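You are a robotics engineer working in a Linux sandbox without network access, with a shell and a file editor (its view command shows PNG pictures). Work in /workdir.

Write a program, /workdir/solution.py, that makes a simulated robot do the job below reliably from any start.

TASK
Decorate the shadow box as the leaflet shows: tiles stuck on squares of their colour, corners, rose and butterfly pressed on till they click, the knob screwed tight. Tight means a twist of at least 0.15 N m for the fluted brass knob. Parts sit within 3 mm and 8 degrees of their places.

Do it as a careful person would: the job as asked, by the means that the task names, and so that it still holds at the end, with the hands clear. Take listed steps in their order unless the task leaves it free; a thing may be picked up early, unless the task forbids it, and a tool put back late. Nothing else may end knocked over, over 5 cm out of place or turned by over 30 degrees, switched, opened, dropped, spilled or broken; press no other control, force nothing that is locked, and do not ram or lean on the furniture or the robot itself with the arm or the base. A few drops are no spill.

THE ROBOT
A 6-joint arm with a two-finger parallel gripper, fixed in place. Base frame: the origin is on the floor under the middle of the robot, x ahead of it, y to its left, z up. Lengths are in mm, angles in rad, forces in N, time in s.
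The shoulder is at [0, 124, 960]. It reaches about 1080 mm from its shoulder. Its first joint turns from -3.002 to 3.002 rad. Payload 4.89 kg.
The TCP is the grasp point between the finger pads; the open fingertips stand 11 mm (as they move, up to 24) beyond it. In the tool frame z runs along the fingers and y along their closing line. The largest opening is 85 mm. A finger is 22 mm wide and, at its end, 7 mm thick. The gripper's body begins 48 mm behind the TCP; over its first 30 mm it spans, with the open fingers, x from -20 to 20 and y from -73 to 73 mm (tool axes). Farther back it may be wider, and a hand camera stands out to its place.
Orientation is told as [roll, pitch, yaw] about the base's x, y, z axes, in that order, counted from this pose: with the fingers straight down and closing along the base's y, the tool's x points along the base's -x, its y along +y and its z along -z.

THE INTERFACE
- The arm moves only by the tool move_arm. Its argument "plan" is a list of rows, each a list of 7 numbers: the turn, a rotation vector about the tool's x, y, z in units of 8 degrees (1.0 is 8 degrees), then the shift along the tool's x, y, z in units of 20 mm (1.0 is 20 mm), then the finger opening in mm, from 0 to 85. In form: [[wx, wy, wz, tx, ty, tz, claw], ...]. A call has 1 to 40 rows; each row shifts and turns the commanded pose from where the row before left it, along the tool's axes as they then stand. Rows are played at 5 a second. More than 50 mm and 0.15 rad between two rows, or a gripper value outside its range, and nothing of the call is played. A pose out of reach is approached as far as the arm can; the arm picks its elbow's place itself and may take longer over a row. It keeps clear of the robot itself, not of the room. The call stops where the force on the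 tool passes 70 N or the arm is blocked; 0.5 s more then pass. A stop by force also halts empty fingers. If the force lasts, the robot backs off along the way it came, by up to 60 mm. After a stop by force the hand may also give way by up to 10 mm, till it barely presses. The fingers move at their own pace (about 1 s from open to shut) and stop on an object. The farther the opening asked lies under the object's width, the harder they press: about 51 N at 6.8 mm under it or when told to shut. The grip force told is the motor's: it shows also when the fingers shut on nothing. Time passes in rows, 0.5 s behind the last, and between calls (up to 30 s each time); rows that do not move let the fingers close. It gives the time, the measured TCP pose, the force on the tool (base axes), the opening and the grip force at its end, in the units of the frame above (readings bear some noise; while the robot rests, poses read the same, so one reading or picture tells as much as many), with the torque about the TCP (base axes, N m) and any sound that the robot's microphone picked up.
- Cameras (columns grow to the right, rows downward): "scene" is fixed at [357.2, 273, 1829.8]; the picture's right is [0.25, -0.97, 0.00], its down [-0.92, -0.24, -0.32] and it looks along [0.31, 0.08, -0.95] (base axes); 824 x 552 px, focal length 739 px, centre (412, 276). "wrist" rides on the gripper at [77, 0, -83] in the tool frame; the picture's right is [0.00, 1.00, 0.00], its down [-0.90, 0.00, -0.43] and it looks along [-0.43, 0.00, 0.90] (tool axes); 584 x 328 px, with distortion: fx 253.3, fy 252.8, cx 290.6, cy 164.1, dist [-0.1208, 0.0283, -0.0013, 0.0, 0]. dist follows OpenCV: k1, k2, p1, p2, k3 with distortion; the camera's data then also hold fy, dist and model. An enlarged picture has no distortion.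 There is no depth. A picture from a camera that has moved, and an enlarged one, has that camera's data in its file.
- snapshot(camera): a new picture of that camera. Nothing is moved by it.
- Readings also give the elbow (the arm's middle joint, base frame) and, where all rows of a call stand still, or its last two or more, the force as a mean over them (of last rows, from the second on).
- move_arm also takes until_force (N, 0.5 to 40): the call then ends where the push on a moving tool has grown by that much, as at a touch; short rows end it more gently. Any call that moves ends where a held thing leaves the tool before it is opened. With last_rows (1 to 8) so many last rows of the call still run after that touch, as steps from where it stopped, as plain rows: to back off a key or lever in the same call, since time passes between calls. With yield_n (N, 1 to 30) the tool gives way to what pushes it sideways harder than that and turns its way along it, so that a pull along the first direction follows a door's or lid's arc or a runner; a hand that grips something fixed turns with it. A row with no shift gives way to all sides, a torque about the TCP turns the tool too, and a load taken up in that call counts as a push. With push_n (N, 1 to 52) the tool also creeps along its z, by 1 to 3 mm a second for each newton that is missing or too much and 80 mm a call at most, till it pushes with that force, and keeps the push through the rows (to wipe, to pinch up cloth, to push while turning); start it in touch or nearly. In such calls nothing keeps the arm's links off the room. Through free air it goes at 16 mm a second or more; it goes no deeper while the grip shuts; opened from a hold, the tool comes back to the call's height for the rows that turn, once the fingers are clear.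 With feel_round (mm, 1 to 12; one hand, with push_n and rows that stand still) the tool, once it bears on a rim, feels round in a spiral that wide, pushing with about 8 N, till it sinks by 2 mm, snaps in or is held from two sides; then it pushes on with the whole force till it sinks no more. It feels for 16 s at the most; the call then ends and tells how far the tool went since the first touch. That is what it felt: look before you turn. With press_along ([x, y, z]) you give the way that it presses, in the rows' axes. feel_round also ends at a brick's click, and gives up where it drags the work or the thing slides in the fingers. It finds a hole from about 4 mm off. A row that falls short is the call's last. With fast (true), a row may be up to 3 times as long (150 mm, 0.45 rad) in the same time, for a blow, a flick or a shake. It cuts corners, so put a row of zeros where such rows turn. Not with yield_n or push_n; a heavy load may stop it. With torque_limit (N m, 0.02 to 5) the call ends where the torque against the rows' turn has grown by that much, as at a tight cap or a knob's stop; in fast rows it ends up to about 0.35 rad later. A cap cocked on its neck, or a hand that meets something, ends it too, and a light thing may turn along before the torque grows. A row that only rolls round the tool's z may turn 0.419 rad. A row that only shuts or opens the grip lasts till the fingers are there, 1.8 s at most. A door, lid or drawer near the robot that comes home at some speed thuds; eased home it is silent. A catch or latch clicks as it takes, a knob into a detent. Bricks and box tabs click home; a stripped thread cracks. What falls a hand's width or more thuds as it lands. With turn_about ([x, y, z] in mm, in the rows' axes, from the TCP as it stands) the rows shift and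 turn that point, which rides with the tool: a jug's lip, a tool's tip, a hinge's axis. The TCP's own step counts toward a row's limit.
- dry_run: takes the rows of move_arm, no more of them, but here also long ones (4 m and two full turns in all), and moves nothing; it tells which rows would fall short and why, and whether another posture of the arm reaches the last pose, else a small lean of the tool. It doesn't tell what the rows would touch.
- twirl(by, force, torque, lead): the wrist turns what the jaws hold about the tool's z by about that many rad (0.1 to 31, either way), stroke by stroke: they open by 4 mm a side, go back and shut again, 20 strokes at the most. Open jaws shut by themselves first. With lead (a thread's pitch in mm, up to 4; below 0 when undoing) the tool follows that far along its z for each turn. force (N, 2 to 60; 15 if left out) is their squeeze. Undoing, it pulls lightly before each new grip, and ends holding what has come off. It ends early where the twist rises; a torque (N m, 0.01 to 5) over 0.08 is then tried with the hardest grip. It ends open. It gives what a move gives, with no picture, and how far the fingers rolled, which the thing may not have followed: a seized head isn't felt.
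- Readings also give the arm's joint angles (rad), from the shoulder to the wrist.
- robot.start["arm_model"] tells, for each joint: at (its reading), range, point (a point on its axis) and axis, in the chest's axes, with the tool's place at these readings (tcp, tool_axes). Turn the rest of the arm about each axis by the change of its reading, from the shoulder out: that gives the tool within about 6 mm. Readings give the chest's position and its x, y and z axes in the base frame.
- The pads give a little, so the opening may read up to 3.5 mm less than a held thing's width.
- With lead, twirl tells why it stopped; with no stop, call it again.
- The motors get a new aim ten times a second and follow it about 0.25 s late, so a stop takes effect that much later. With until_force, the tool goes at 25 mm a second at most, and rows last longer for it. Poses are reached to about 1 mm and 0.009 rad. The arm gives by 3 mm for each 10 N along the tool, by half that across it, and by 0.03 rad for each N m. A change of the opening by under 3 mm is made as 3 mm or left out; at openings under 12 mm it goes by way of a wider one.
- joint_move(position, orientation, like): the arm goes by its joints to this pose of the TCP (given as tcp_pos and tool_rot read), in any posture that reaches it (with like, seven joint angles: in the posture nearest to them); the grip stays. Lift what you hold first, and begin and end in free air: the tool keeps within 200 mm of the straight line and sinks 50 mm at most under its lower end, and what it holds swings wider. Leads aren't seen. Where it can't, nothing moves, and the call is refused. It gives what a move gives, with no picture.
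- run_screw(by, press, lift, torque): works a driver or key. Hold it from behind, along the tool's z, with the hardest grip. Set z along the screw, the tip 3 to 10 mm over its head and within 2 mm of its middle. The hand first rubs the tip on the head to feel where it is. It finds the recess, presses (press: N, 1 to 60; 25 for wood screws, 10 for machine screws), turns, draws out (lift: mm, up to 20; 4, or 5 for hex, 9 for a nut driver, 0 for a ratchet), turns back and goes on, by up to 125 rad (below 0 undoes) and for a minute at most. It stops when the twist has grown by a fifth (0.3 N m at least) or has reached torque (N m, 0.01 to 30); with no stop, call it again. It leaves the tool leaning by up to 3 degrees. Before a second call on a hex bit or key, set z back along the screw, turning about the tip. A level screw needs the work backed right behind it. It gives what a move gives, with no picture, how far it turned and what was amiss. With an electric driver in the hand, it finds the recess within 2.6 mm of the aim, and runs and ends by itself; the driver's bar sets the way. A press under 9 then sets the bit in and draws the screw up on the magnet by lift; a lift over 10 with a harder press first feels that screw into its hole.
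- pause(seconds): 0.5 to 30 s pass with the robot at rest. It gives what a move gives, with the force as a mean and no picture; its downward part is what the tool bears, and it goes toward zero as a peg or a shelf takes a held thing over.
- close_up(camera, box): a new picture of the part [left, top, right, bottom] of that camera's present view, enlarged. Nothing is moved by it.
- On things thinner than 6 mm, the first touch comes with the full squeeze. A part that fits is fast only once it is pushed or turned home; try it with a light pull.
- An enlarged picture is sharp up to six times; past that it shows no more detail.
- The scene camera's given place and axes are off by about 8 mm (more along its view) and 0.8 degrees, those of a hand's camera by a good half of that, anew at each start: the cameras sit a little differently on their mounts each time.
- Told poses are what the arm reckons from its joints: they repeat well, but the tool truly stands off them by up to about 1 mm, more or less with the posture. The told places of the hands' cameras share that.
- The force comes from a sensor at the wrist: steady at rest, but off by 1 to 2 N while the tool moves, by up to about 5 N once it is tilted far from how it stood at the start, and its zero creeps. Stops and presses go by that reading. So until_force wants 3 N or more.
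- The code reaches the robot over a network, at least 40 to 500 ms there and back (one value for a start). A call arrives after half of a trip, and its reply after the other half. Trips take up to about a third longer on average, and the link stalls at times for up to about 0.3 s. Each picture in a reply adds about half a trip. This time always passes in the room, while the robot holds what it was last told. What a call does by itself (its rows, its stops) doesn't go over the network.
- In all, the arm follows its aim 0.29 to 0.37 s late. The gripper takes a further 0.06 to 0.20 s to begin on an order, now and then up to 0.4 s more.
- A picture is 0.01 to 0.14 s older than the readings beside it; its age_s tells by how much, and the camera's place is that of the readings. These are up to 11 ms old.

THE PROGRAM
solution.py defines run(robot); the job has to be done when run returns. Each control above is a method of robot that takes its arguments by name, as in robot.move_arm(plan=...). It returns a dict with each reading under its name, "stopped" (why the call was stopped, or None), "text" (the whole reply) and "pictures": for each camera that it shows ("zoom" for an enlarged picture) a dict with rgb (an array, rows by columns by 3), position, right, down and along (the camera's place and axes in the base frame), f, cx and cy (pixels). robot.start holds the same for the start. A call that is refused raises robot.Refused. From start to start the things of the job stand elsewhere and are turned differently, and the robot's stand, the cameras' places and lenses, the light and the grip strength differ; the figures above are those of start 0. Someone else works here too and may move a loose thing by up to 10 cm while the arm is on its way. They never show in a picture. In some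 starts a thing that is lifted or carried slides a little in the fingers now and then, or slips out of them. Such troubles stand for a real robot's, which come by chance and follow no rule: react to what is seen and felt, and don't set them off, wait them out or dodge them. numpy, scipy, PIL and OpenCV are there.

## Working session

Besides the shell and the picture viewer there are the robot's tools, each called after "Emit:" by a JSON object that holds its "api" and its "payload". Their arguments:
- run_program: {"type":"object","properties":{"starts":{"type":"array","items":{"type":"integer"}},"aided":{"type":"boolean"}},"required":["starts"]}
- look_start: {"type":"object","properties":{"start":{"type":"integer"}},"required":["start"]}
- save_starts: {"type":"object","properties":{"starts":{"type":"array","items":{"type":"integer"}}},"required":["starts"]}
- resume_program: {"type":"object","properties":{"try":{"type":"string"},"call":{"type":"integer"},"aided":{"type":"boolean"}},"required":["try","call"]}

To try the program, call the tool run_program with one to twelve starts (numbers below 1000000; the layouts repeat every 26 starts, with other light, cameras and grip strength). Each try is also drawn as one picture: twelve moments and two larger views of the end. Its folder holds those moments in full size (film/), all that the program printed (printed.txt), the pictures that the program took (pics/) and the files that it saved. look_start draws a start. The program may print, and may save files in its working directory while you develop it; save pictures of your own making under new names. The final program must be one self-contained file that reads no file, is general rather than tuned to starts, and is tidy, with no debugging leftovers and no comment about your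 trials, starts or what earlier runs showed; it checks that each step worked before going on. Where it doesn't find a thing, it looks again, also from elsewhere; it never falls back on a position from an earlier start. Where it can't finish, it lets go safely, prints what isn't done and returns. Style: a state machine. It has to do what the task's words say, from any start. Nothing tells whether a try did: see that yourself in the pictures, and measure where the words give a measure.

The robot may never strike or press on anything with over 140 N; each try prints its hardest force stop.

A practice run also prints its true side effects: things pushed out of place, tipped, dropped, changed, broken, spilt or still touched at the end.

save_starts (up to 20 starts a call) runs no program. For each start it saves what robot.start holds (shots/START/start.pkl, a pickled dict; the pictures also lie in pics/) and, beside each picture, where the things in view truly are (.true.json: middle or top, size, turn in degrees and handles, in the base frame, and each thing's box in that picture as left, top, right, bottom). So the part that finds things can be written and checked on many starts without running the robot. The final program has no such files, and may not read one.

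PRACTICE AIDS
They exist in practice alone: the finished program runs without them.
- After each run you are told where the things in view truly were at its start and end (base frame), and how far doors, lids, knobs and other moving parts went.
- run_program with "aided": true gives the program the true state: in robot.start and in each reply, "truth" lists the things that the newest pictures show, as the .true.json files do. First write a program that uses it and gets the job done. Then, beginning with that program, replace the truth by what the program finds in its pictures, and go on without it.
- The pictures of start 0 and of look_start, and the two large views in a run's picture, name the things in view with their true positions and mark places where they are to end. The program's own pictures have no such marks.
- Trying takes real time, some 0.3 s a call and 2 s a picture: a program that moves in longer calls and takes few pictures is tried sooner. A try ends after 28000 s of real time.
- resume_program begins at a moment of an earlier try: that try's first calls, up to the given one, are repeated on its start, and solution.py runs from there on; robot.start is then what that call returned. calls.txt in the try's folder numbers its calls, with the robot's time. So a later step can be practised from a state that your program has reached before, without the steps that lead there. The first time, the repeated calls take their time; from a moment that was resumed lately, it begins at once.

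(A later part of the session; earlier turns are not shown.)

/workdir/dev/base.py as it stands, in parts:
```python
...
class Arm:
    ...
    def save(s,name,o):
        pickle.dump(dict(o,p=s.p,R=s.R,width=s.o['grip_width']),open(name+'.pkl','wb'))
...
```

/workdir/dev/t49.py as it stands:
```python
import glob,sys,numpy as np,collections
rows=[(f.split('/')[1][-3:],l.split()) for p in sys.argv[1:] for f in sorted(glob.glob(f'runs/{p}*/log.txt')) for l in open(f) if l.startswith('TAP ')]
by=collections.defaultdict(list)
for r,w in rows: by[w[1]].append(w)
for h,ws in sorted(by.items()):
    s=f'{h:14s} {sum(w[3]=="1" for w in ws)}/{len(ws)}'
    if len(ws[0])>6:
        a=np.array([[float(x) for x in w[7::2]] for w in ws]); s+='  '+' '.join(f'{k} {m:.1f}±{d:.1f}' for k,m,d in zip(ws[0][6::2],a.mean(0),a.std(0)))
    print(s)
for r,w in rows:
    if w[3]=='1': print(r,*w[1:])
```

```bash
cd /workdir; grep -v -e BOX_TOP -e DOT -e survey runs/067*/log.txt | cut -c1-170 | tail -50
```

```text
   boards 0.62 [588.96  69.81 738.03] 0.4
  SURVEY #19 
LOCATE #27 pink tile
   locate[0] #31 pink tile agree 1.00 [624.1 185.5 730.4] yaw 12 tilt 0.0 | truth d [0.08 0.46 0.86] yaw -90.3 tilt 0
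   grasp open 31.0 lean 10 tooltilt 10 roll 1.4 slack 340
   fit[1] #34 TILE_TOP agree 0.97 d(tool) [-0.36  1.   -0.07] [ 0.1 -0.  -0.5] | truth d [1.14 0.29 0.86] yaw 0.2 tilt 0
   took w 22.0 [-4.3  0.  26.4]
  AIM #42 
  AIM #46 
   fit[6] #50 TILE_SHAPE agree 1.00 d(tool) [0.44 0.   0.08] [ 0. -0. -0.] | truth d [ 0.45 -0.12  0.38] yaw -90.3 tilt 0
   fit[7] #50 TILE_SHAPE agree 0.99 d(tool) [-0.37  0.    1.14] [ 0. -0. -0.] | truth d [ 1.06 -0.07 -0.81] yaw -90.3 tilt 0
  FASTEN #50 
   hover 0.43 [-0.02  0.23 -0.23]
  PRESS #63 
   dab [-0.23  2.8   2.1 ] excess -0.1 #111
   fit[9] #113 TILE_TOP agree 0.75 d(tool) [-0.08  0.19  0.02] [-0.2  0.  -1. ] | truth d [ 0.09  0.01 -0.47] yaw 0.8 tilt 0
   fit[10] #113 TILE_SHAPE agree 0.77 d(tool) [-0.53  0.99  0.14] [-0.1  0.  -0.7] | truth d [ 0.02  0.94 -0.47] yaw -89.5 tilt 0
LOCATE #113 teal tile
   locate[11] #117 teal tile agree 0.90 [507.  171.1 738. ] yaw 57 tilt 30.4 | truth d [ 0.01  0.34 -0.16] yaw 0.0 tilt 31
   grasp open 31.0 lean 10 tooltilt 22 roll -0.8 slack 429
   fit[12] #120 TILE_TOP agree 0.72 d(tool) [ 0.96  0.45 -0.17] [-0.  -0.  -0.2] | truth d [-0.86 -0.21  0.16] yaw 0.2 tilt 31
   took w 22.0 [ 3.83  0.   27.86]
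  AIM #125 
   fit[15] #129 TILE_SHAPE agree 0.94 d(tool) [-0.14  0.    0.02] [ 0. -0.  0.] | truth d [0.69 0.2  0.46] yaw -0.2 tilt 1
   fit[16] #129 TILE_SHAPE agree 0.96 d(tool) [-1.18 -0.01  1.66] [ 0. -0.  0.] | truth d [ 2.    0.3  -0.97] yaw -0.2 tilt 1
  FASTEN #129 
   hover 1.01 [0.25 0.24 0.1 ]
  PRESS #146 
   dab [0.1  1.33] excess -0.1 #171
   fit[18] #173 TILE_SHAPE agree 0.97 d(tool) [-1.03  0.27  0.21] [-0.1  0.  -0.6] | truth d [0.65 0.79 0.53] yaw 0.5 tilt 0
   fit[19] #173 TILE_TOP agree 0.94 d(tool) [-0.75 -0.14  0.14] [-0.1  0.  -0.5] | truth d [0.62 0.29 0.53] yaw 0.4 tilt 0
LOCATE #173 teal tile
   locate[20] #177 teal tile agree 0.99 [637.  -36.3 735.6] yaw 56 tilt 20.2 | truth d [0.06 1.19 0.8 ] yaw -93.7 tilt 20
   grasp open 31.0 lean 5 tooltilt 16 roll -1.5 slack 328
   fit[21] #180 TILE_TOP agree 1.00 d(tool) [0.15 0.09 0.01] [-0.  -0.   0.2] | truth d [-0.1   1.12  0.78] yaw -3.8 tilt 20
   took w 22.0 [-1.84  0.   26.64]
  AIM #185 
   fit[24] #189 TILE_SHAPE agree 1.00 d(tool) [0.57 0.   0.05] [ 0. -0. -0.] | truth d [0.58 0.45 0.06] yaw -90.0 tilt 0
   fit[25] #189 TILE_SHAPE agree 0.97 d(tool) [-0.28 -0.    1.22] [ 0. -0. -0.] | truth d [ 1.31  0.5  -1.19] yaw -90.0 tilt 0
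  FASTEN #189 
   hover 0.90 [0.03 0.01 0.47]
  PRESS #202 
   dab [0.47 2.25] excess -0.3 #228
   fit[27] #230 TILE_SHAPE agree 0.76 d(tool) [-0.26  0.93  0.09] [-0.1  0.  -0.7] | truth d [-0.05  0.91  0.53] yaw -89.4 tilt 0
   fit[28] #230 TILE_TOP agree 0.78 d(tool) [-0.13  0.8   0.06] [-0.   0.  -0.1] | truth d [-0.09  0.72  0.53] yaw -0.0 tilt 0
  LEAVE #230 
real 338.47652530670166 {'snapshot': 1.2011816501617432, 'move_arm': 294.3532705307007, 'close_up': 22.202738523483276} cpu 21.954342426
TAP Bfresh 0 0 d 1 set 0.5 max 2.3 last 2.3 n 1 off 0.7
TAP Bfresh 1 0 d 0 set -0.2 max 2.8 last 2.1 n 2 off 0.6
TAP Bfresh 2 0 d 0 set 0.1 max 1.3 last 1.3 n 1 off 0.6
```

```bash
cd /workdir && cat src/*.py dev/hook.py dev/taps6.py > solution.py && python -m py_compile solution.py
```

```text
(no output)
```

Emit:
{"api": "run_program", "payload": {"starts": [324,325,328,329,330,331,332,333,338,339,354,355], "aided": true}}

```text
start 324: the program ran to its end; ended at 2526 s after 1531 calls; force stops 0; side effects: sb tile8 on the floor; picture: runs/068_start324/film.png
truly, at the start (base frame, mm): gessoed shadow box middle [570.0, 409.0, 758.0], turned -7.0 degrees; teal pearl tile middle [611.0, 230.0, 739.0], turned -140.0 degrees; pink pearl tile middle [698.0, 232.0, 739.0], turned 12.0 degrees; teal pearl tile middle [653.0, 23.0, 743.0], turned 14.0 degrees; pink pearl tile middle [728.0, 64.0, 743.0], turned -18.0 degrees; teal pearl tile middle [611.0, 51.0, 743.0], turned 94.0 degrees; pink pearl tile middle [604.0, 118.0, 743.0], turned -117.0 degrees; teal pearl tile middle [464.0, 178.0, 743.0], turned -119.0 degrees; pink pearl tile middle [678.0, 162.0, 743.0], turned -69.0 degrees; teal pearl tile middle [705.0, 13.0, 740.0],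 turned -103.0 degrees; pink pearl tile middle [495.0, 34.0, 743.0], turned 162.0 degrees; filigree corner middle [617.0, 840.0, 736.0], turned -3.0 degrees; filigree corner middle [467.0, 725.0, 744.0], turned 170.0 degrees; filigree corner middle [454.0, 636.0, 746.0], turned -50.0 degrees; filigree corner middle [543.0, 663.0, 744.0], turned 180.0 degrees; brass keyhole trim middle [782.0, 743.0, 734.0], turned 141.0 degrees
truly, at the end (base frame, mm): gessoed shadow box middle [567.0, 410.0, 758.0], turned -7.0 degrees; teal pearl tile middle [473.0, 482.0, 771.0], turned -98.0 degrees; pink pearl tile middle [461.0, 394.0, 771.0], turned -98.0 degrees; teal pearl tile middle [465.0, 423.0, 771.0], turned 83.0 degrees; pink pearl tile middle [469.0, 453.0, 770.0], turned 83.0 degrees; teal pearl tile middle [525.0, 312.0, 770.0], turned 83.0 degrees; pink pearl tile middle [555.0, 308.0, 771.0], turned -97.0 degrees; teal pearl tile middle [585.0, 304.0, 770.0], turned -98.0 degrees; pink pearl tile middle [614.0, 300.0, 770.0], turned -98.0 degrees; pink pearl tile middle [495.0, 316.0, 770.0], turned 173.0 degrees; filigree corner middle [617.0, 840.0, 736.0], turned -3.0 degrees; filigree corner middle [467.0, 725.0, 744.0], turned 170.0 degrees; filigree corner middle [454.0, 636.0, 746.0], turned -50.0 degrees; filigree corner middle [543.0, 663.0, 744.0], turned 180.0 degrees; brass keyhole trim middle [782.0, 743.0, 734.0], turned 141.0 degrees; fluted brass knob middle [537.0, 831.0, 746.0], turned 146.0 degrees
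PICK: the teal tile is not where it was
The box is decorated.

start 325: the program ran to its end; ended at 3498 s after 2297 calls; force stops 0; side effects: sb tile1 on the floor; sb tile2 on the floor; picture: runs/068_start325/film.png
truly, at the start (base frame, mm): gessoed shadow box middle [657.0, -82.0, 758.0], turned -2.0 degrees; teal pearl tile middle [720.0, -288.0, 743.0], turned -116.0 degrees; pink pearl tile middle [661.0, -323.0, 743.0], turned 152.0 degrees; teal pearl tile middle [822.0, -485.0, 740.0], turned -61.0 degrees; pink pearl tile middle [599.0, -444.0, 743.0], turned 5.0 degrees; teal pearl tile middle [808.0, -397.0, 743.0], turned 59.0 degrees; pink pearl tile middle [836.0, -353.0, 740.0], turned -71.0 degrees; teal pearl tile middle [792.0, -312.0, 743.0], turned -154.0 degrees; pink pearl tile middle [538.0, -413.0, 738.0], turned 170.0 degrees; teal pearl tile middle [716.0, -403.0, 743.0], turned 53.0 degrees; pink pearl tile middle [604.0, -383.0, 743.0], turned -30.0 degrees; filigree corner middle [552.0, 271.0, 746.0], turned -2.0 degrees; filigree corner middle [728.0, 324.0, 736.0], turned 96.0 degrees; filigree corner middle [627.0, 245.0, 744.0], turned 161.0 degrees; filigree corner middle [542.0, 146.0, 742.0], turned 26.0 degrees; brass keyhole trim middle [758.0, 130.0, 742.0], turned 40.0 degrees
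truly, at the end (base frame, mm): 
The box is decorated.

start 328: the program ran to its end; ended at 2703 s after 1817 calls; force stops 0; side effects: none; picture: runs/068_start328/film.png
truly, at the start (base frame, mm): gessoed shadow box middle [562.0, 362.0, 758.0], turned -86.0 degrees; teal pearl tile middle [507.0, 173.0, 742.0], turned 57.0 degrees; pink pearl tile middle [624.0, 185.0, 734.0], turned 102.0 degrees; teal pearl tile middle [684.0, 74.0, 743.0], turned -40.0 degrees; pink pearl tile middle [706.0, -25.0, 743.0], turned 87.0 degrees; teal pearl tile middle [737.0, 26.0, 740.0], turned 100.0 degrees; pink pearl tile middle [490.0, 54.0, 743.0], turned -95.0 degrees; teal pearl tile middle [443.0, 56.0, 740.0], turned -152.0 degrees; pink pearl tile middle [441.0, 139.0, 739.0], turned 54.0 degrees; teal pearl tile middle [637.0, -39.0, 739.0], turned 150.0 degrees; pink pearl tile middle [564.0, -46.0, 734.0], turned 61.0 degrees; filigree corner middle [428.0, 739.0, 737.0], turned 87.0 degrees; filigree corner middle [469.0, 664.0, 744.0], turned -141.0 degrees; filigree corner middle [623.0, 782.0, 736.0], turned 59.0 degrees; filigree corner middle [643.0, 557.0, 744.0], turned -97.0 degrees; brass keyhole trim middle [799.0, 672.0, 734.0], turned 43.0 degrees
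truly, at the end (base frame, mm): gessoed shadow box middle [557.0, 365.0, 758.0], turned -85.0 degrees; teal pearl tile middle [490.0, 464.0, 770.0], turned 5.0 degrees; pink pearl tile middle [454.0, 357.0, 770.0], turned -175.0 degrees; teal pearl tile middle [609.0, 473.0, 770.0], turned 5.0 degrees; pink pearl tile middle [459.0, 298.0, 770.0], turned 95.0 degrees; teal pearl tile middle [452.0, 387.0, 771.0], turned -175.0 degrees; pink pearl tile middle [579.0, 471.0, 770.0], turned -85.0 degrees; teal pearl tile middle [453.0, 331.0, 770.0], turned -60.0 degrees; pink pearl tile middle [520.0, 466.0, 770.0], turned 95.0 degrees; teal pearl tile middle [550.0, 468.0, 770.0], turned 95.0 degrees; pink pearl tile middle [449.0, 417.0, 770.0], turned 94.0 degrees; filigree corner middle [428.0, 739.0, 737.0], turned 87.0 degrees; filigree corner middle [469.0, 664.0, 744.0], turned -141.0 degrees; filigree corner middle [623.0, 782.0, 736.0], turned 59.0 degrees; filigree corner middle [643.0, 557.0, 744.0], turned -97.0 degrees; brass keyhole trim middle [799.0, 672.0, 734.0], turned 43.0 degrees
PICK: the fingers met something on the way to the pink tile
The box is decorated.

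start 329: the program ran to its end; ended at 3453 s after 2290 calls; force stops 0; side effects: none; picture: runs/068_start329/film.png
truly, at the start (base frame, mm): gessoed shadow box middle [545.0, -325.0, 758.0], turned -136.0 degrees; teal pearl tile middle [480.0, -502.0, 734.0], turned -54.0 degrees; pink pearl tile middle [262.0, -440.0, 741.0], turned -76.0 degrees; teal pearl tile middle [425.0, -620.0, 743.0], turned 151.0 degrees; pink pearl tile middle [335.0, -604.0, 743.0], turned 148.0 degrees; teal pearl tile middle [275.0, -566.0, 743.0], turned 139.0 degrees; pink pearl tile middle [287.0, -482.0, 743.0], turned 171.0 degrees; teal pearl tile middle [409.0, -480.0, 743.0], turned -112.0 degrees; pink pearl tile middle [362.0, -450.0, 743.0], turned 152.0 degrees; teal pearl tile middle [223.0, -503.0, 743.0], turned 180.0 degrees; pink pearl tile middle [419.0, -675.0, 743.0], turned 14.0 degrees; filigree corner middle [696.0, -22.0, 744.0], turned 122.0 degrees; filigree corner middle [807.0, 2.0, 736.0], turned -155.0 degrees; filigree corner middle [889.0, -76.0, 736.0], turned 139.0 degrees; filigree corner middle [749.0, -90.0, 744.0], turned -14.0 degrees; brass keyhole trim middle [855.0, -258.0, 741.0], turned 144.0 degrees
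truly, at the end (base frame, mm): gessoed shadow box middle [547.0, -322.0, 758.0], turned -135.0 degrees; teal pearl tile middle [662.0, -290.0, 770.0], turned 45.0 degrees; pink pearl tile middle [553.0, -232.0, 740.0], turned -135.0 degrees; teal pearl tile middle [577.0, -206.0, 770.0], turned 136.0 degrees; pink pearl tile middle [642.0, -269.0, 770.0], turned 136.0 degrees; teal pearl tile middle [620.0, -249.0, 770.0], turned 136.0 degrees; pink pearl tile middle [474.0, -250.0, 770.0], turned 135.0 degrees; teal pearl tile middle [495.0, -227.0, 770.0], turned -135.0 degrees; pink pearl tile middle [516.0, -207.0, 771.0], turned -134.0 degrees; teal pearl tile middle [453.0, -271.0, 771.0], turned -134.0 degrees; pink pearl tile middle [598.0, -227.0, 770.0], turned 45.0 degrees; filigree corner middle [696.0, -22.0, 744.0], turned 122.0 degrees; filigree corner middle [807.0, 2.0, 736.0], turned -155.0 degrees; filigree corner middle [889.0, -76.0, 736.0], turned 139.0 degrees; filigree corner middle [749.0, -90.0, 744.0], turned -14.0 degrees; brass keyhole trim middle [855.0, -258.0, 741.0], turned 144.0 degrees
The box is decorated.

start 330: the program ran to its end; ended at 3231 s after 2225 calls; force stops 0; side effects: none; picture: runs/068_start330/film.png
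truly, at the start (base frame, mm): gessoed shadow box middle [564.0, 405.0, 758.0], turned -89.0 degrees; teal pearl tile middle [437.0, 90.0, 738.0], turned -173.0 degrees; pink pearl tile middle [438.0, 206.0, 739.0], turned 30.0 degrees; teal pearl tile middle [653.0, 73.0, 743.0], turned -140.0 degrees; pink pearl tile middle [717.0, 104.0, 743.0], turned -65.0 degrees; teal pearl tile middle [627.0, 14.0, 740.0], turned -55.0 degrees; pink pearl tile middle [668.0, 141.0, 743.0], turned -50.0 degrees; teal pearl tile middle [614.0, 224.0, 741.0], turned 169.0 degrees; pink pearl tile middle [577.0, 164.0, 743.0], turned 55.0 degrees; teal pearl tile middle [490.0, 82.0, 743.0], turned 173.0 degrees; pink pearl tile middle [532.0, 124.0, 743.0], turned -81.0 degrees; filigree corner middle [444.0, 662.0, 744.0], turned 88.0 degrees; filigree corner middle [631.0, 648.0, 744.0], turned 129.0 degrees; filigree corner middle [488.0, 816.0, 736.0], turned -156.0 degrees; filigree corner middle [574.0, 766.0, 744.0], turned -98.0 degrees; brass keyhole trim middle [745.0, 682.0, 740.0], turned -5.0 degrees
truly, at the end (base frame, mm): gessoed shadow box middle [560.0, 407.0, 758.0], turned -88.0 degrees; teal pearl tile middle [456.0, 434.0, 771.0], turned -88.0 degrees; pink pearl tile middle [459.0, 344.0, 771.0], turned 92.0 degrees; teal pearl tile middle [617.0, 512.0, 770.0], turned -89.0 degrees; pink pearl tile middle [455.0, 464.0, 770.0], turned -89.0 degrees; teal pearl tile middle [497.0, 509.0, 770.0], turned 2.0 degrees; pink pearl tile middle [456.0, 404.0, 771.0], turned 2.0 degrees; teal pearl tile middle [558.0, 510.0, 770.0], turned 92.0 degrees; pink pearl tile middle [587.0, 511.0, 770.0], turned 92.0 degrees; teal pearl tile middle [457.0,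 374.0, 770.0], turned -178.0 degrees; pink pearl tile middle [527.0, 573.0, 739.0], turned 95.0 degrees; filigree corner middle [444.0, 662.0, 744.0], turned 88.0 degrees; filigree corner middle [631.0, 648.0, 744.0], turned 129.0 degrees; filigree corner middle [488.0, 816.0, 736.0], turned -156.0 degrees; filigree corner middle [574.0, 766.0, 744.0], turned -98.0 degrees; brass keyhole trim middle [745.0, 682.0, 740.0], turned -5.0 degrees
PICK: the teal tile is not where it was
The box is decorated.

start 331: the program ran to its end; ended at 3067 s after 1993 calls; force stops 0; side effects: sb tile6 on the floor; sb tile9 broken; picture: runs/068_start331/film.png
truly, at the start (base frame, mm): gessoed shadow box middle [515.0, 382.0, 758.0], turned -9.0 degrees; teal pearl tile middle [641.0, 195.0, 743.0], turned -86.0 degrees; pink pearl tile middle [384.0, 158.0, 734.0], turned 178.0 degrees; teal pearl tile middle [665.0, 58.0, 743.0], turned -101.0 degrees; pink pearl tile middle [424.0, 105.0, 743.0], turned 142.0 degrees; teal pearl tile middle [700.0, 140.0, 734.0], turned 124.0 degrees; pink pearl tile middle [538.0, 137.0, 743.0], turned -168.0 degrees; teal pearl tile middle [549.0, 200.0, 743.0], turned -60.0 degrees; pink pearl tile middle [467.0, 208.0, 743.0], turned 9.0 degrees; teal pearl tile middle [647.0, 127.0, 743.0], turned -27.0 degrees; pink pearl tile middle [548.0, 37.0, 743.0], turned 101.0 degrees; filigree corner middle [419.0, 718.0, 744.0], turned 60.0 degrees; filigree corner middle [395.0, 615.0, 744.0], turned 169.0 degrees; filigree corner middle [572.0, 738.0, 744.0], turned -40.0 degrees; filigree corner middle [487.0, 834.0, 736.0], turned 50.0 degrees; brass keyhole trim middle [645.0, 680.0, 742.0], turned -90.0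 degrees
truly, at the end (base frame, mm): gessoed shadow box middle [510.0, 381.0, 758.0], turned -9.0 degrees; teal pearl tile middle [464.0, 284.0, 771.0], turned -99.0 degrees; pink pearl tile middle [413.0, 427.0, 770.0], turned -99.0 degrees; teal pearl tile middle [408.0, 398.0, 770.0], turned -9.0 degrees; pink pearl tile middle [552.0, 270.0, 771.0], turned 171.0 degrees; teal pearl tile middle [418.0, 456.0, 770.0], turned 171.0 degrees; pink pearl tile middle [486.0, 284.0, 770.0], turned 173.0 degrees; teal pearl tile middle [211.0, 284.0, 4.0], turned -50.0 degrees; pink pearl tile middle [403.0, 368.0, 770.0], turned 82.0 degrees; teal pearl tile middle [399.0, 339.0, 770.0], turned -9.0 degrees; pink pearl tile middle [-8849.0, 8896.0, -59999.0], turned 9.0 degrees; filigree corner middle [419.0, 718.0, 744.0], turned 60.0 degrees; filigree corner middle [395.0, 615.0, 744.0], turned 169.0 degrees; filigree corner middle [572.0, 738.0, 744.0], turned -40.0 degrees; filigree corner middle [487.0, 834.0, 736.0], turned 50.0 degrees; brass keyhole trim middle [645.0, 680.0, 742.0], turned -90.0 degrees
CHECK: the pink tile does not sit in its place
CHECK: the pink tile does not sit in its place
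The box is decorated.

start 332: the program ran to its end; ended at 3845 s after 2328 calls; force stops 0; side effects: none; picture: runs/068_start332/film.png
truly, at the start (base frame, mm): gessoed shadow box middle [558.0, 392.0, 758.0], turned -91.0 degrees; teal pearl tile middle [506.0, 215.0, 743.0], turned -175.0 degrees; pink pearl tile middle [573.0, 215.0, 743.0], turned 64.0 degrees; teal pearl tile middle [641.0, 114.0, 743.0], turned 156.0 degrees; pink pearl tile middle [710.0, 135.0, 743.0], turned -37.0 degrees; teal pearl tile middle [467.0, 67.0, 743.0], turned -95.0 degrees; pink pearl tile middle [594.0, 40.0, 743.0], turned -161.0 degrees; teal pearl tile middle [482.0, 173.0, 743.0], turned -1.0 degrees; pink pearl tile middle [618.0, 219.0, 743.0], turned -62.0 degrees; teal pearl tile middle [590.0, 87.0, 743.0], turned -90.0 degrees; pink pearl tile middle [514.0, 3.0, 734.0], turned 170.0 degrees; filigree corner middle [461.0, 671.0, 744.0], turned -38.0 degrees; filigree corner middle [463.0, 830.0, 736.0], turned 66.0 degrees; filigree corner middle [545.0, 835.0, 736.0], turned 75.0 degrees; filigree corner middle [543.0, 663.0, 744.0], turned 180.0 degrees; brass keyhole trim middle [740.0, 726.0, 740.0], turned 117.0 degrees
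truly, at the end (base frame, mm): gessoed shadow box middle [555.0, 394.0, 758.0], turned -90.0 degrees; teal pearl tile middle [452.0, 424.0, 770.0], turned -90.0 degrees; pink pearl tile middle [452.0, 395.0, 771.0], turned 89.0 degrees; teal pearl tile middle [556.0, 497.0, 770.0], turned 180.0 degrees; pink pearl tile middle [592.0, 569.0, 739.0], turned -7.0 degrees; teal pearl tile middle [496.0, 498.0, 771.0], turned -90.0 degrees; pink pearl tile middle [526.0, 497.0, 771.0], turned 179.0 degrees; teal pearl tile middle [452.0, 364.0, 770.0], turned 89.0 degrees; pink pearl tile middle [451.0, 335.0, 770.0], turned -90.0 degrees; teal pearl tile middle [616.0, 496.0, 771.0], turned -91.0 degrees; pink pearl tile middle [452.0, 456.0, 770.0], turned -91.0 degrees; filigree corner middle [461.0, 671.0, 744.0], turned -38.0 degrees; filigree corner middle [463.0, 830.0, 736.0], turned 66.0 degrees; filigree corner middle [545.0, 835.0, 736.0], turned 75.0 degrees; filigree corner middle [543.0, 663.0, 744.0], turned 180.0 degrees; brass keyhole trim middle [740.0, 726.0, 740.0], turned 117.0 degrees
The box is decorated.

start 333: the program ran to its end; ended at 3398 s after 2212 calls; force stops 0; side effects: none; picture: runs/068_start333/film.png
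truly, at the start (base frame, mm): gessoed shadow box middle [619.0, 154.0, 758.0], turned -85.0 degrees; teal pearl tile middle [491.0, -198.0, 739.0], turned 170.0 degrees; pink pearl tile middle [611.0, -50.0, 743.0], turned -80.0 degrees; teal pearl tile middle [556.0, -199.0, 743.0], turned -68.0 degrees; pink pearl tile middle [735.0, -108.0, 743.0], turned -98.0 degrees; teal pearl tile middle [788.0, -167.0, 740.0], turned -59.0 degrees; pink pearl tile middle [746.0, -228.0, 743.0], turned 39.0 degrees; teal pearl tile middle [492.0, -85.0, 740.0], turned -56.0 degrees; pink pearl tile middle [680.0, -22.0, 739.0], turned -92.0 degrees; teal pearl tile middle [625.0, -238.0, 740.0], turned 139.0 degrees; pink pearl tile middle [549.0, -249.0, 734.0], turned -16.0 degrees; filigree corner middle [480.0, 447.0, 740.0], turned 106.0 degrees; filigree corner middle [582.0, 578.0, 736.0], turned 145.0 degrees; filigree corner middle [675.0, 528.0, 745.0], turned -138.0 degrees; filigree corner middle [589.0, 416.0, 744.0], turned -57.0 degrees; brass keyhole trim middle [847.0, 479.0, 734.0], turned 14.0 degrees
truly, at the end (base frame, mm): gessoed shadow box middle [618.0, 155.0, 758.0], turned -85.0 degrees; teal pearl tile middle [519.0, 115.0, 770.0], turned 96.0 degrees; pink pearl tile middle [639.0, 260.0, 771.0], turned -84.0 degrees; teal pearl tile middle [513.0, 175.0, 770.0], turned 6.0 degrees; pink pearl tile middle [580.0, 254.0, 771.0], turned -85.0 degrees; teal pearl tile middle [609.0, 257.0, 771.0], turned -85.0 degrees; pink pearl tile middle [516.0, 145.0, 770.0], turned 5.0 degrees; teal pearl tile middle [669.0, 263.0, 771.0], turned -85.0 degrees; pink pearl tile middle [510.0, 205.0, 771.0], turned 95.0 degrees; teal pearl tile middle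 [549.0, 252.0, 771.0], turned -175.0 degrees; pink pearl tile middle [492.0, 63.0, 741.0], turned 0.0 degrees; filigree corner middle [480.0, 447.0, 740.0], turned 106.0 degrees; filigree corner middle [582.0, 578.0, 736.0], turned 145.0 degrees; filigree corner middle [675.0, 528.0, 745.0], turned -138.0 degrees; filigree corner middle [589.0, 416.0, 744.0], turned -57.0 degrees; brass keyhole trim middle [847.0, 479.0, 734.0], turned 14.0 degrees
The box is decorated.

start 338: the program ran to its end; ended at 1334 s after 852 calls; force stops 0; side effects: none; picture: runs/068_start338/film.png
truly, at the start (base frame, mm): gessoed shadow box middle [673.0, 339.0, 758.0], turned -92.0 degrees; teal pearl tile middle [536.0, 57.0, 734.0], turned -75.0 degrees; pink pearl tile middle [779.0, 154.0, 743.0], turned 111.0 degrees; teal pearl tile middle [611.0, 66.0, 743.0], turned 127.0 degrees; pink pearl tile middle [810.0, -17.0, 743.0], turned -69.0 degrees; teal pearl tile middle [790.0, 66.0, 743.0], turned -69.0 degrees; pink pearl tile middle [614.0, 10.0, 743.0], turned 95.0 degrees; teal pearl tile middle [679.0, 167.0, 743.0], turned 75.0 degrees; pink pearl tile middle [788.0, 110.0, 743.0], turned 36.0 degrees; teal pearl tile middle [674.0, 81.0, 743.0], turned 56.0 degrees; pink pearl tile middle [768.0, -45.0, 738.0], turned 151.0 degrees; filigree corner middle [615.0, 559.0, 744.0], turned -60.0 degrees; filigree corner middle [606.0, 664.0, 744.0], turned 151.0 degrees; filigree corner middle [741.0, 772.0, 736.0], turned -137.0 degrees; filigree corner middle [559.0, 753.0, 737.0], turned 26.0 degrees; brass keyhole trim middle [795.0, 630.0, 742.0], turned -90.0 degrees
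truly, at the end (base frame, mm): 
The box is decorated.

start 339: the program ran to its end; ended at 1353 s after 815 calls; force stops 0; side effects: none; picture: runs/068_start339/film.png
truly, at the start (base frame, mm): gessoed shadow box middle [610.0, -34.0, 758.0], turned 98.0 degrees; teal pearl tile middle [558.0, -219.0, 740.0], turned -31.0 degrees; pink pearl tile middle [517.0, -233.0, 743.0], turned 95.0 degrees; teal pearl tile middle [824.0, -291.0, 734.0], turned -175.0 degrees; pink pearl tile middle [745.0, -425.0, 742.0], turned -80.0 degrees; teal pearl tile middle [746.0, -319.0, 743.0], turned -105.0 degrees; pink pearl tile middle [549.0, -296.0, 743.0], turned -85.0 degrees; teal pearl tile middle [668.0, -244.0, 743.0], turned -173.0 degrees; pink pearl tile middle [496.0, -343.0, 740.0], turned 115.0 degrees; teal pearl tile middle [653.0, -405.0, 743.0], turned 71.0 degrees; pink pearl tile middle [728.0, -376.0, 743.0], turned 142.0 degrees; filigree corner middle [540.0, 290.0, 744.0], turned -90.0 degrees; filigree corner middle [687.0, 254.0, 744.0], turned 72.0 degrees; filigree corner middle [511.0, 368.0, 736.0], turned 113.0 degrees; filigree corner middle [608.0, 251.0, 744.0], turned 128.0 degrees; brass keyhole trim middle [769.0, 246.0, 742.0], turned 81.0 degrees
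truly, at the end (base frame, mm): 
PICK: the teal tile is not where it was
LOCATE: no teal tile lies where one seemed to
The box is decorated.

start 354: the program ran to its end; ended at 3357 s after 2100 calls; force stops 0; side effects: none; picture: runs/068_start354/film.png
truly, at the start (base frame, mm): gessoed shadow box middle [562.0, 362.0, 758.0], turned -86.0 degrees; teal pearl tile middle [507.0, 173.0, 742.0], turned 57.0 degrees; pink pearl tile middle [624.0, 185.0, 734.0], turned 102.0 degrees; teal pearl tile middle [684.0, 74.0, 743.0], turned -40.0 degrees; pink pearl tile middle [706.0, -25.0, 743.0], turned 87.0 degrees; teal pearl tile middle [737.0, 27.0, 740.0], turned 100.0 degrees; pink pearl tile middle [490.0, 54.0, 743.0], turned -95.0 degrees; teal pearl tile middle [443.0, 56.0, 740.0], turned -152.0 degrees; pink pearl tile middle [441.0, 140.0, 739.0], turned 54.0 degrees; teal pearl tile middle [637.0, -39.0, 739.0], turned 150.0 degrees; pink pearl tile middle [564.0, -46.0, 734.0], turned 61.0 degrees; filigree corner middle [428.0, 739.0, 737.0], turned 87.0 degrees; filigree corner middle [469.0, 664.0, 744.0], turned -141.0 degrees; filigree corner middle [623.0, 782.0, 736.0], turned 59.0 degrees; filigree corner middle [643.0, 557.0, 744.0], turned -97.0 degrees; brass keyhole trim middle [798.0, 672.0, 734.0], turned 43.0 degrees
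truly, at the end (base frame, mm): gessoed shadow box middle [559.0, 367.0, 758.0], turned -86.0 degrees; teal pearl tile middle [552.0, 470.0, 770.0], turned 4.0 degrees; pink pearl tile middle [456.0, 361.0, 771.0], turned -176.0 degrees; teal pearl tile middle [611.0, 474.0, 770.0], turned 4.0 degrees; pink pearl tile middle [460.0, 300.0, 770.0], turned 93.0 degrees; teal pearl tile middle [457.0, 330.0, 770.0], turned -176.0 degrees; pink pearl tile middle [522.0, 467.0, 770.0], turned -86.0 degrees; teal pearl tile middle [454.0, 391.0, 770.0], turned -86.0 degrees; pink pearl tile middle [472.0, 523.0, 741.0], turned 179.0 degrees; teal pearl tile middle [492.0, 466.0, 770.0], turned 94.0 degrees; pink pearl tile middle [581.0, 471.0, 770.0], turned 4.0 degrees; filigree corner middle [428.0, 739.0, 737.0], turned 87.0 degrees; filigree corner middle [469.0, 664.0, 744.0], turned -141.0 degrees; filigree corner middle [623.0, 782.0, 736.0], turned 59.0 degrees; filigree corner middle [643.0, 557.0, 744.0], turned -97.0 degrees; brass keyhole trim middle [798.0, 672.0, 734.0], turned 43.0 degrees
The box is decorated.

start 355: the program ran to its end; ended at 3679 s after 2268 calls; force stops 0; side effects: none; picture: runs/068_start355/film.png
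truly, at the start (base frame, mm): gessoed shadow box middle [545.0, -325.0, 758.0], turned -136.0 degrees; teal pearl tile middle [480.0, -502.0, 734.0], turned -54.0 degrees; pink pearl tile middle [262.0, -440.0, 741.0], turned -76.0 degrees; teal pearl tile middle [425.0, -620.0, 743.0], turned 151.0 degrees; pink pearl tile middle [335.0, -604.0, 743.0], turned 148.0 degrees; teal pearl tile middle [276.0, -566.0, 743.0], turned 139.0 degrees; pink pearl tile middle [287.0, -482.0, 743.0], turned 171.0 degrees; teal pearl tile middle [409.0, -480.0, 743.0], turned -112.0 degrees; pink pearl tile middle [362.0, -450.0, 743.0], turned 152.0 degrees; teal pearl tile middle [223.0, -503.0, 743.0], turned 180.0 degrees; pink pearl tile middle [419.0, -675.0, 743.0], turned 14.0 degrees; filigree corner middle [696.0, -22.0, 744.0], turned 122.0 degrees; filigree corner middle [807.0, 3.0, 736.0], turned -155.0 degrees; filigree corner middle [889.0, -75.0, 736.0], turned 139.0 degrees; filigree corner middle [749.0, -90.0, 744.0], turned -14.0 degrees; brass keyhole trim middle [855.0, -258.0, 741.0], turned 144.0 degrees
truly, at the end (base frame, mm): gessoed shadow box middle [545.0, -324.0, 758.0], turned -135.0 degrees; teal pearl tile middle [661.0, -293.0, 771.0], turned 45.0 degrees; pink pearl tile middle [514.0, -208.0, 770.0], turned 45.0 degrees; teal pearl tile middle [576.0, -208.0, 770.0], turned 135.0 degrees; pink pearl tile middle [597.0, -230.0, 770.0], turned 135.0 degrees; teal pearl tile middle [618.0, -251.0, 770.0], turned 135.0 degrees; pink pearl tile middle [473.0, -251.0, 770.0], turned 135.0 degrees; teal pearl tile middle [500.0, -224.0, 770.0], turned -135.0 degrees; pink pearl tile middle [640.0, -272.0, 770.0], turned 135.0 degrees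; teal pearl tile middle [451.0, -272.0, 771.0], turned -135.0 degrees; pink pearl tile middle [430.0, -294.0, 770.0], turned -45.0 degrees; filigree corner middle [696.0, -22.0, 744.0], turned 122.0 degrees; filigree corner middle [807.0, 3.0, 736.0], turned -155.0 degrees; filigree corner middle [889.0, -75.0, 736.0], turned 139.0 degrees; filigree corner middle [749.0, -90.0, 744.0], turned -14.0 degrees; brass keyhole trim middle [855.0, -258.0, 741.0], turned 144.0 degrees
The box is decorated.
```

```bash
cd /workdir && python dev/t49.py 068; grep -c SLIPPED runs/068*/log.txt | tr '\n' ' '; grep -h hover runs/068*/log.txt | awk '{print $2}' | sort -n | awk '{a[NR]=$1} END{print NR,a[1],a[5],a[int(NR/2)],a[NR-4],a[NR]}'; grep -h '!!\|Error' runs/068*/log.txt
```

```text
Aagain         6/55  set 2.4±0.5 max 2.4±0.5 last 2.1±0.3 n 1.5±0.8 off 1.1±0.4
Afresh         3/43  set 2.4±0.5 max 2.3±0.4 last 2.1±0.4 n 1.5±0.8 off 1.0±0.4
Aslipfresh     0/5  set 2.2±0.5 max 2.5±0.4 last 2.3±0.2 n 1.6±0.5 off 1.4±0.6
Bagain         1/85  set -0.0±0.4 max 2.3±0.5 last 2.0±0.3 n 1.7±1.0 off 1.0±0.4
Bfresh         1/47  set -0.1±0.3 max 2.4±0.4 last 2.1±0.3 n 1.6±0.8 off 1.1±0.5
Bslipfresh     0/5  set 0.0±0.5 max 2.3±0.4 last 2.1±0.2 n 1.8±1.2 off 1.1±0.5
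325 Bfresh 7 1 d 9 set 0.1 max 2.7 last 2.1 n 2 off 1.2
328 Aagain 8 1 d 7 set 2.8 max 2.5 last 2.5 n 1 off 0.8
329 Aagain 9 1 d 28 set 3.3 max 2.8 last 2.5 n 3 off 1.7
330 Aagain 1 1 d 31 set 2.9 max 2.4 last 2.4 n 1 off 1.7
331 Aagain 5 1 d 30 set 2.1 max 3.2 last 2.0 n 3 off 0.9
331 Bagain 7 1 d 9 set -0.0 max 2.1 last 2.1 n 1 off 1.1
331 Aagain 8 1 d 29 set 2.3 max 2.3 last 2.3 n 1 off 0.8
332 Afresh 3 1 d 31 set 2.8 max 2.2 last 2.2 n 1 off 1.4
333 Aagain 9 1 d 31 set 2.5 max 2.2 last 2.2 n 1 off 1.5
354 Afresh 5 1 d 30 set 2.7 max 2.4 last 2.4 n 1 off 0.6
355 Afresh 6 1 d 9 set 3.3 max 2.8 last 2.3 n 2 off 0.5
runs/068_start324/log.txt:1 runs/068_start325/log.txt:0 runs/068_start328/log.txt:0 runs/068_start329/log.txt:0 runs/068_start330/log.txt:0 runs/068_start331/log.txt:1 runs/068_start332/log.txt:0 runs/068_start333/log.txt:0 runs/068_start338/log.txt:0 runs/068_start339/log.txt:0 runs/068_start354/log.txt:0 runs/068_start355/log.txt:0 162 0.11 0.30 1.00 1.70 19.61
  !! pick Setback('the teal tile is not where it was') w 30.8
ValueError: min() iterable argument is empty
  !! fasten Setback('the teal tile does not go down to its square') w 21.9
  !! fasten Setback('the teal tile does not go down to its square') w 21.9
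ValueError: min() iterable argument is empty
  !! pick Setback('the fingers met something on the way to the pink tile') w 31.6
  !! pick Setback('the teal tile is not where it was') w 31.2
  !! check Setback('the pink tile does not sit in its place') w 70.5
  !! check Setback('the pink tile does not sit in its place') w 70.5
  !! check Setback('the pink tile does not sit in its place') w 69.9
ValueError: min() iterable argument is empty
  !! pick Setback('the teal tile is not where it was') w 31.0
  !! locate Setback('no teal tile lies where one seemed to') w 85.3
ValueError: min() iterable argument is empty
  !! fasten Setback('the pink tile does not go down to its square') w 22.0
```

```bash
cd /workdir; for f in runs/068*/log.txt; do grep -n -B9 -A3 '!! fasten\|!! check' $f | grep -v 'BOX_TOP\|DOT' | sed "s/^/${f:14:3} /" | cut -c1-175; done | head -90
```

```text
325 493-   grasp open 31.0 lean 0 tooltilt 0 roll -0.5 slack 341
325 494-   fit[236] #1993 TILE_TOP agree 0.88 d(tool) [ 0.76 -0.23  0.  ] [ 0.  -0.  -0.2] | truth d [-2.02  0.88 -0.7 ] yaw 0.3 tilt 0
325 495-   took w 21.9 [ 0.04  0.   26.17]
325 496-  AIM #1999 
325 499-   fit[239] #2003 TILE_SHAPE agree 1.00 d(tool) [ 0.04  0.   -0.  ] [-0. -0. -0.] | truth d [-2.07  0.69 -0.16] yaw 0.3 tilt 0
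325 500-   fit[240] #2003 TILE_SHAPE agree 1.00 d(tool) [-1.12  0.    1.77] [-0. -0. -0.] | truth d [-0.92  0.64 -1.93] yaw 0.3 tilt 0
325 501-  FASTEN #2003 
325 502:  !! fasten Setback('the teal tile does not go down to its square') w 21.9
325 503-FASTEN: the teal tile does not go down to its square
325 504-  RECOVER #2008 
325 505-  LAY_DOWN #2010 
325 --
325 509-   grasp open 31.0 lean 0 tooltilt 0 roll 0.1 slack 253
325 510-   fit[242] #2024 TILE_TOP agree 0.82 d(tool) [ 0.02 -0.06 -0.  ] [-0.   0.  -0.2] | truth d [-0.79  1.26 -0.14] yaw 0.1 tilt 0
325 511-   took w 21.9 [-0.18  0.   25.85]
325 512-  AIM #2033 
325 515-   fit[245] #2037 TILE_SHAPE agree 1.00 d(tool) [ 0.09 -0.   -0.  ] [-0. -0. -0.] | truth d [-1.24  0.19 -0.11] yaw 0.5 tilt 0
325 516-   fit[246] #2037 TILE_SHAPE agree 1.00 d(tool) [-1.09 -0.    1.82] [ 0. -0.  0.] | truth d [-0.06  0.13 -1.93] yaw 0.5 tilt 0
325 517-  FASTEN #2037 
325 518:  !! fasten Setback('the teal tile does not go down to its square') w 21.9
325 519-FASTEN: the teal tile does not go down to its square
325 520-  RECOVER #2041 
325 521-  LAY_DOWN #2043 
331 103-   fit[49] #461 TILE_SHAPE agree 1.00 d(tool) [-0.21  0.   -0.  ] [ 0. -0. -0.] | truth d [ 0.86 -0.73  0.16] yaw -90.5 tilt 0
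331 104-   fit[50] #461 TILE_SHAPE agree 1.00 d(tool) [-0.81  0.01  0.82] [ 0. -0. -0.] | truth d [ 1.46 -0.83 -0.65] yaw -90.5 tilt 0
331 105-  FASTEN #461 
331 106-  PRESS #479 
331 107-   dab [1.33 2.4 ] excess -0.5 #503
331 109-   fit[52] #505 TILE_TOP agree 0.98 d(tool) [-2.18 -0.78  0.37] [-0.1  0.  -0.4] | truth d [ 0.92 -0.73  0.45] yaw 0.6 tilt 0
331 110-   fit[53] #505 TILE_SHAPE agree 0.78 d(tool) [-1.9  -0.7   0.32] [-0.1  0.  -0.5] | truth d [ 0.63 -0.74  0.45] yaw -89.4 tilt 0
331 111:  !! check Setback('the pink tile does not sit in its place') w 70.5
331 112-  RECOVER #505 
331 113-LOCATE #505 pink tile
331 114-   locate[54] #509 pink tile agree 0.99 [439.5 289.2 766.6] yaw 81 tilt 0.0 | truth d [ 0.47 -0.8   1.12] yaw 0.7 tilt 0
331 --
331 121-   fit[58] #523 TILE_SHAPE agree 1.00 d(tool) [ 0.04  0.   -0.  ] [0. 0. 0.] | truth d [-0.03 -0.75  0.61] yaw 0.4 tilt 0
331 122-   fit[59] #523 TILE_SHAPE agree 1.00 d(tool) [-0.74  0.01  1.06] [0. 0. 0.] | truth d [ 0.74 -0.88 -0.45] yaw 0.4 tilt 0
331 123-  FASTEN #523 
331 124-   hover 1.10 [ 1.   -0.38  0.03]
331 125-  PRESS #537 
331 126-   dab [0.03 2.87 1.64] excess -0.4 #585
331 128-   fit[61] #587 TILE_TOP agree 0.97 d(tool) [-2.57 -0.49  0.46] [-0.2  0.1 -0.8] | truth d [ 1.26 -1.47  0.45] yaw 1.0 tilt 0
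331 129-   fit[62] #587 TILE_SHAPE agree 0.98 d(tool) [-2.5  -0.14  0.47] [-0.1  0.  -0.3] | truth d [ 1.08 -1.16  0.45] yaw 0.5 tilt 0
331 130:  !! check Setback('the pink tile does not sit in its place') w 70.5
331 131-  RECOVER #587 
331 132-LOCATE #587 pink tile
331 133-   locate[63] #591 pink tile agree 0.99 [440.  289.8 766.3] yaw 80 tilt 0.0 | truth d [ 0.99 -1.24  0.85] yaw 0.4 tilt 0
331 --
331 336-   fit[161] #1473 TILE_SHAPE agree 1.00 d(tool) [ 0.06 -0.    0.  ] [-0. -0.  0.] | truth d [ 0.49 -0.86  0.57] yaw 0.6 tilt 0
331 337-   fit[162] #1473 TILE_SHAPE agree 1.00 d(tool) [-0.7  -0.    1.04] [-0. -0.  0.] | truth d [ 1.24 -0.99 -0.47] yaw 0.6 tilt 0
331 338-  FASTEN #1473 
331 339-  PRESS #1493 
331 340-   dab [1.4  2.14] excess -0.8 #1520
331 342-   fit[164] #1522 TILE_TOP agree 0.99 d(tool) [-1.96 -1.38  0.3 ] [-0.   0.  -0.1] | truth d [ 0.84 -1.14 -0.55] yaw 0.3 tilt 0
331 343-   fit[165] #1522 TILE_SHAPE agree 0.78 d(tool) [-1.76 -1.38  0.26] [-0.   0.  -0.2] | truth d [ 0.65 -1.2  -0.55] yaw 0.4 tilt 0
331 344:  !! check Setback('the pink tile does not sit in its place') w 69.9
331 345-CHECK: the pink tile does not sit in its place
331 346-  RECOVER #1522 
331 347-LOCATE #1522 pink tile
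355 469-   grasp open 31.0 lean 0 tooltilt 0 roll -1.5 slack 426
355 470-   fit[223] #1956 TILE_TOP agree 0.94 d(tool) [ 0.17  0.51 -0.  ] [ 0.  -0.  -0.1] | truth d [0.45 0.29 0.37] yaw 0.2 tilt 0
355 471-   took w 22.0 [ 0.13  0.   26.11]
355 472-  AIM #1962 
355 475-   fit[226] #1966 TILE_SHAPE agree 1.00 d(tool) [ 0.12 -0.   -0.  ] [0. 0. 0.] | truth d [ 0.9  -0.39 -0.05] yaw -0.3 tilt 0
355 476-   fit[227] #1966 TILE_SHAPE agree 1.00 d(tool) [ 0.24 -0.   -0.16] [0. 0. 0.] | truth d [ 0.82 -0.47  0.11] yaw -0.3 tilt 0
355 477-  FASTEN #1966 
355 478:  !! fasten Setback('the pink tile does not go down to its square') w 22.0
355 479-FASTEN: the pink tile does not go down to its square
355 480-  RECOVER #1974 
355 481-  LAY_DOWN #1976 
```

```bash
cd /workdir && python - <<'E'
from PIL import Image
ims=[Image.open(f'runs/068_start{s}/film.png').convert('RGB') for s in (324,325,338,339)]
print(ims[0].size)
W=Image.new('RGB',(1280,4*360))
for k,i in enumerate(ims): W.paste(i.crop((0,620,1280,980)),(0,360*k))
W.save('tmp/e068.png')
E
for s in 324 325 338 339; do echo $s; grep 'hover\|dab \[\|TAP\|heard\|SLIP' runs/068_start$s/log.txt | tail -22 | cut -c1-60 | tr '\n' '|'; echo; done
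```

```text
(1280, 1000)
324
TAP Bfresh 5 0 d 0 set -0.0 max 1.8 last 1.8 n 1 off 1.1|TAP Bfresh 6 0 d 1 set -0.2 max 2.7 last 2.4 n 4 off 0.8|TAP Afresh 7 0 d 0 set 2.7 max 1.9 last 1.9 n 1 off 1.4|TAP Afresh 8 0 d 1 set 2.7 max 2.6 last 2.1 n 2 off 1.0|TAP Afresh 9 0 d 0 set 2.2 max 2.9 last 2.5 n 4 off 0.7|   dab [3.01 2.59 2.58 2.41] excess 1.0 #928|   hover 1.20 [ 0.26 -0.21 -0.07]|   dab [-0.07  2.41] excess 1.1 #980|   dab [1.52 1.32] excess 1.4 #1033|   hover 1.10 [-0.32 -0.14 -0.21]|   dab [-0.21  2.28] excess 1.1 #1087|   dab [2.75 1.35] excess 1.3 #1148|   dab [2.82 2.76 2.48] excess 1.1 #1237|   hover 1.00 [-0.34 -0.08 -0.14]|   dab [-0.14  1.39] excess 1.3 #1286|   dab [2.77 2.72 2.55 2.02] excess 1.2 #1387|   hover 0.90 [ 0.26 -0.18 -0.25]|   dab [-0.25  1.94] excess 1.3 #1440|   hover 1.00 [ 0.14  0.03 -0.3 ]|   dab [-0.3  1.4] excess 1.0 #1493|SLIPPED|   #1523 move_arm {} z944.1 F [5.86, 1.61, -1.44] M [0.26, 0|
325
TAP Bagain 2 0 d 2 set 0.1 max 2.9 last 2.5 n 3 off 1.1|TAP Aagain 3 0 d 2 set 1.6 max 2.7 last 2.5 n 2 off 2.6|TAP Bagain 4 0 d 1 set -0.2 max 1.3 last 1.3 n 1 off 1.1|TAP Aagain 5 0 d 2 set 2.5 max 2.3 last 2.3 n 1 off 1.1|TAP Aagain 6 0 d 1 set 1.7 max 2.1 last 2.1 n 1 off 1.1|TAP Bagain 8 0 d 2 set -0.5 max 2.0 last 2.0 n 1 off 0.6|TAP Aagain 9 0 d 1 set 1.6 max 1.4 last 1.4 n 1 off 0.6|   dab [2.6  2.87 2.44] excess 0.1 #1558|   hover 1.00 [ 0.49  0.11 -0.16]|   dab [-0.16  2.51  2.79  2.21] excess 0.0 #1663|   hover 0.30 [-0.27 -0.23 -0.31]|   dab [-0.31  2.54  2.86  2.34] excess -0.2 #1769|   dab [2.05 2.4 ] excess -0.2 #1835|   dab [3.47 2.86 1.41] excess -0.0 #1925|   hover 1.00 [0.14 0.7  0.39]|   dab [0.39 1.97] excess 0.0 #1984|   hover 0.80 [ 0.05 -0.23 -0.35]|   dab [-0.35  2.65  2.74  1.42] excess -0.3 #2149|   dab [1.35 1.97]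 excess -0.0 #2217|   hover 1.10 [ 0.03 -0.46 -0.35]|   dab [-0.35  1.97] excess -0.1 #2270|   #2289 move_arm {} z944.6 F [3.28, -1.6, -7.51] M [-0.32, |
338
   dab [3.03 1.49] excess -0.6 #91|   hover 0.40 [ 0.03  0.27 -0.24]|   dab [-0.24  1.6 ] excess -0.3 #144|   dab [2.86 2.63 2.67 3.16 2.53] excess -0.5 #286|   hover 1.20 [-0.33 -0.24  0.16]|   dab [0.16 2.25] excess -0.6 #346|   hover 1.20 [-0.22  0.2  -0.31]|   dab [-0.31  1.91] excess -0.7 #406|   dab [2.57 2.12] excess -0.4 #482|   dab [1.68 2.3 ] excess -0.2 #570|   dab [2.68 2.05] excess -0.4 #639|   hover 1.20 [-0.15 -0.13 -0.28]|   dab [-0.28  2.68  2.67  2.3 ] excess -0.4 #744|   hover 1.00 [-0.05 -0.08 -0.34]|   dab [-0.34  2.44] excess -0.5 #822|
339
   dab [1.89 1.55] excess -0.1 #81|   hover 1.40 [-0.18 -0.03 -0.15]|   dab [-0.15  2.04] excess -0.0 #143|   hover 0.94 [-0.09  0.16 -0.25]|   dab [-0.25  2.67  2.67  2.73  1.69] excess -0.1 #267|   hover 0.30 [0.21 0.02 0.26]|   dab [0.26 2.31] excess -0.1 #328|   dab [2.5  1.64] excess 0.0 #400|   hover 0.80 [-0.03  0.17  0.14]|   dab [0.14 2.5  1.56] excess 0.0 #491|   hover 1.00 [-0.1   0.01  0.14]|   dab [0.14 2.61 2.4 ] excess -0.0 #585|   hover 1.00 [-0.15  0.05  0.13]|   dab [0.13 2.73 2.39] excess -0.1 #659|   hover 1.49 [-0.27 -0.17 -0.29]|   dab [-0.29  2.18] excess -0.2 #719|   dab [2.53 1.48] excess 0.1 #785|
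```

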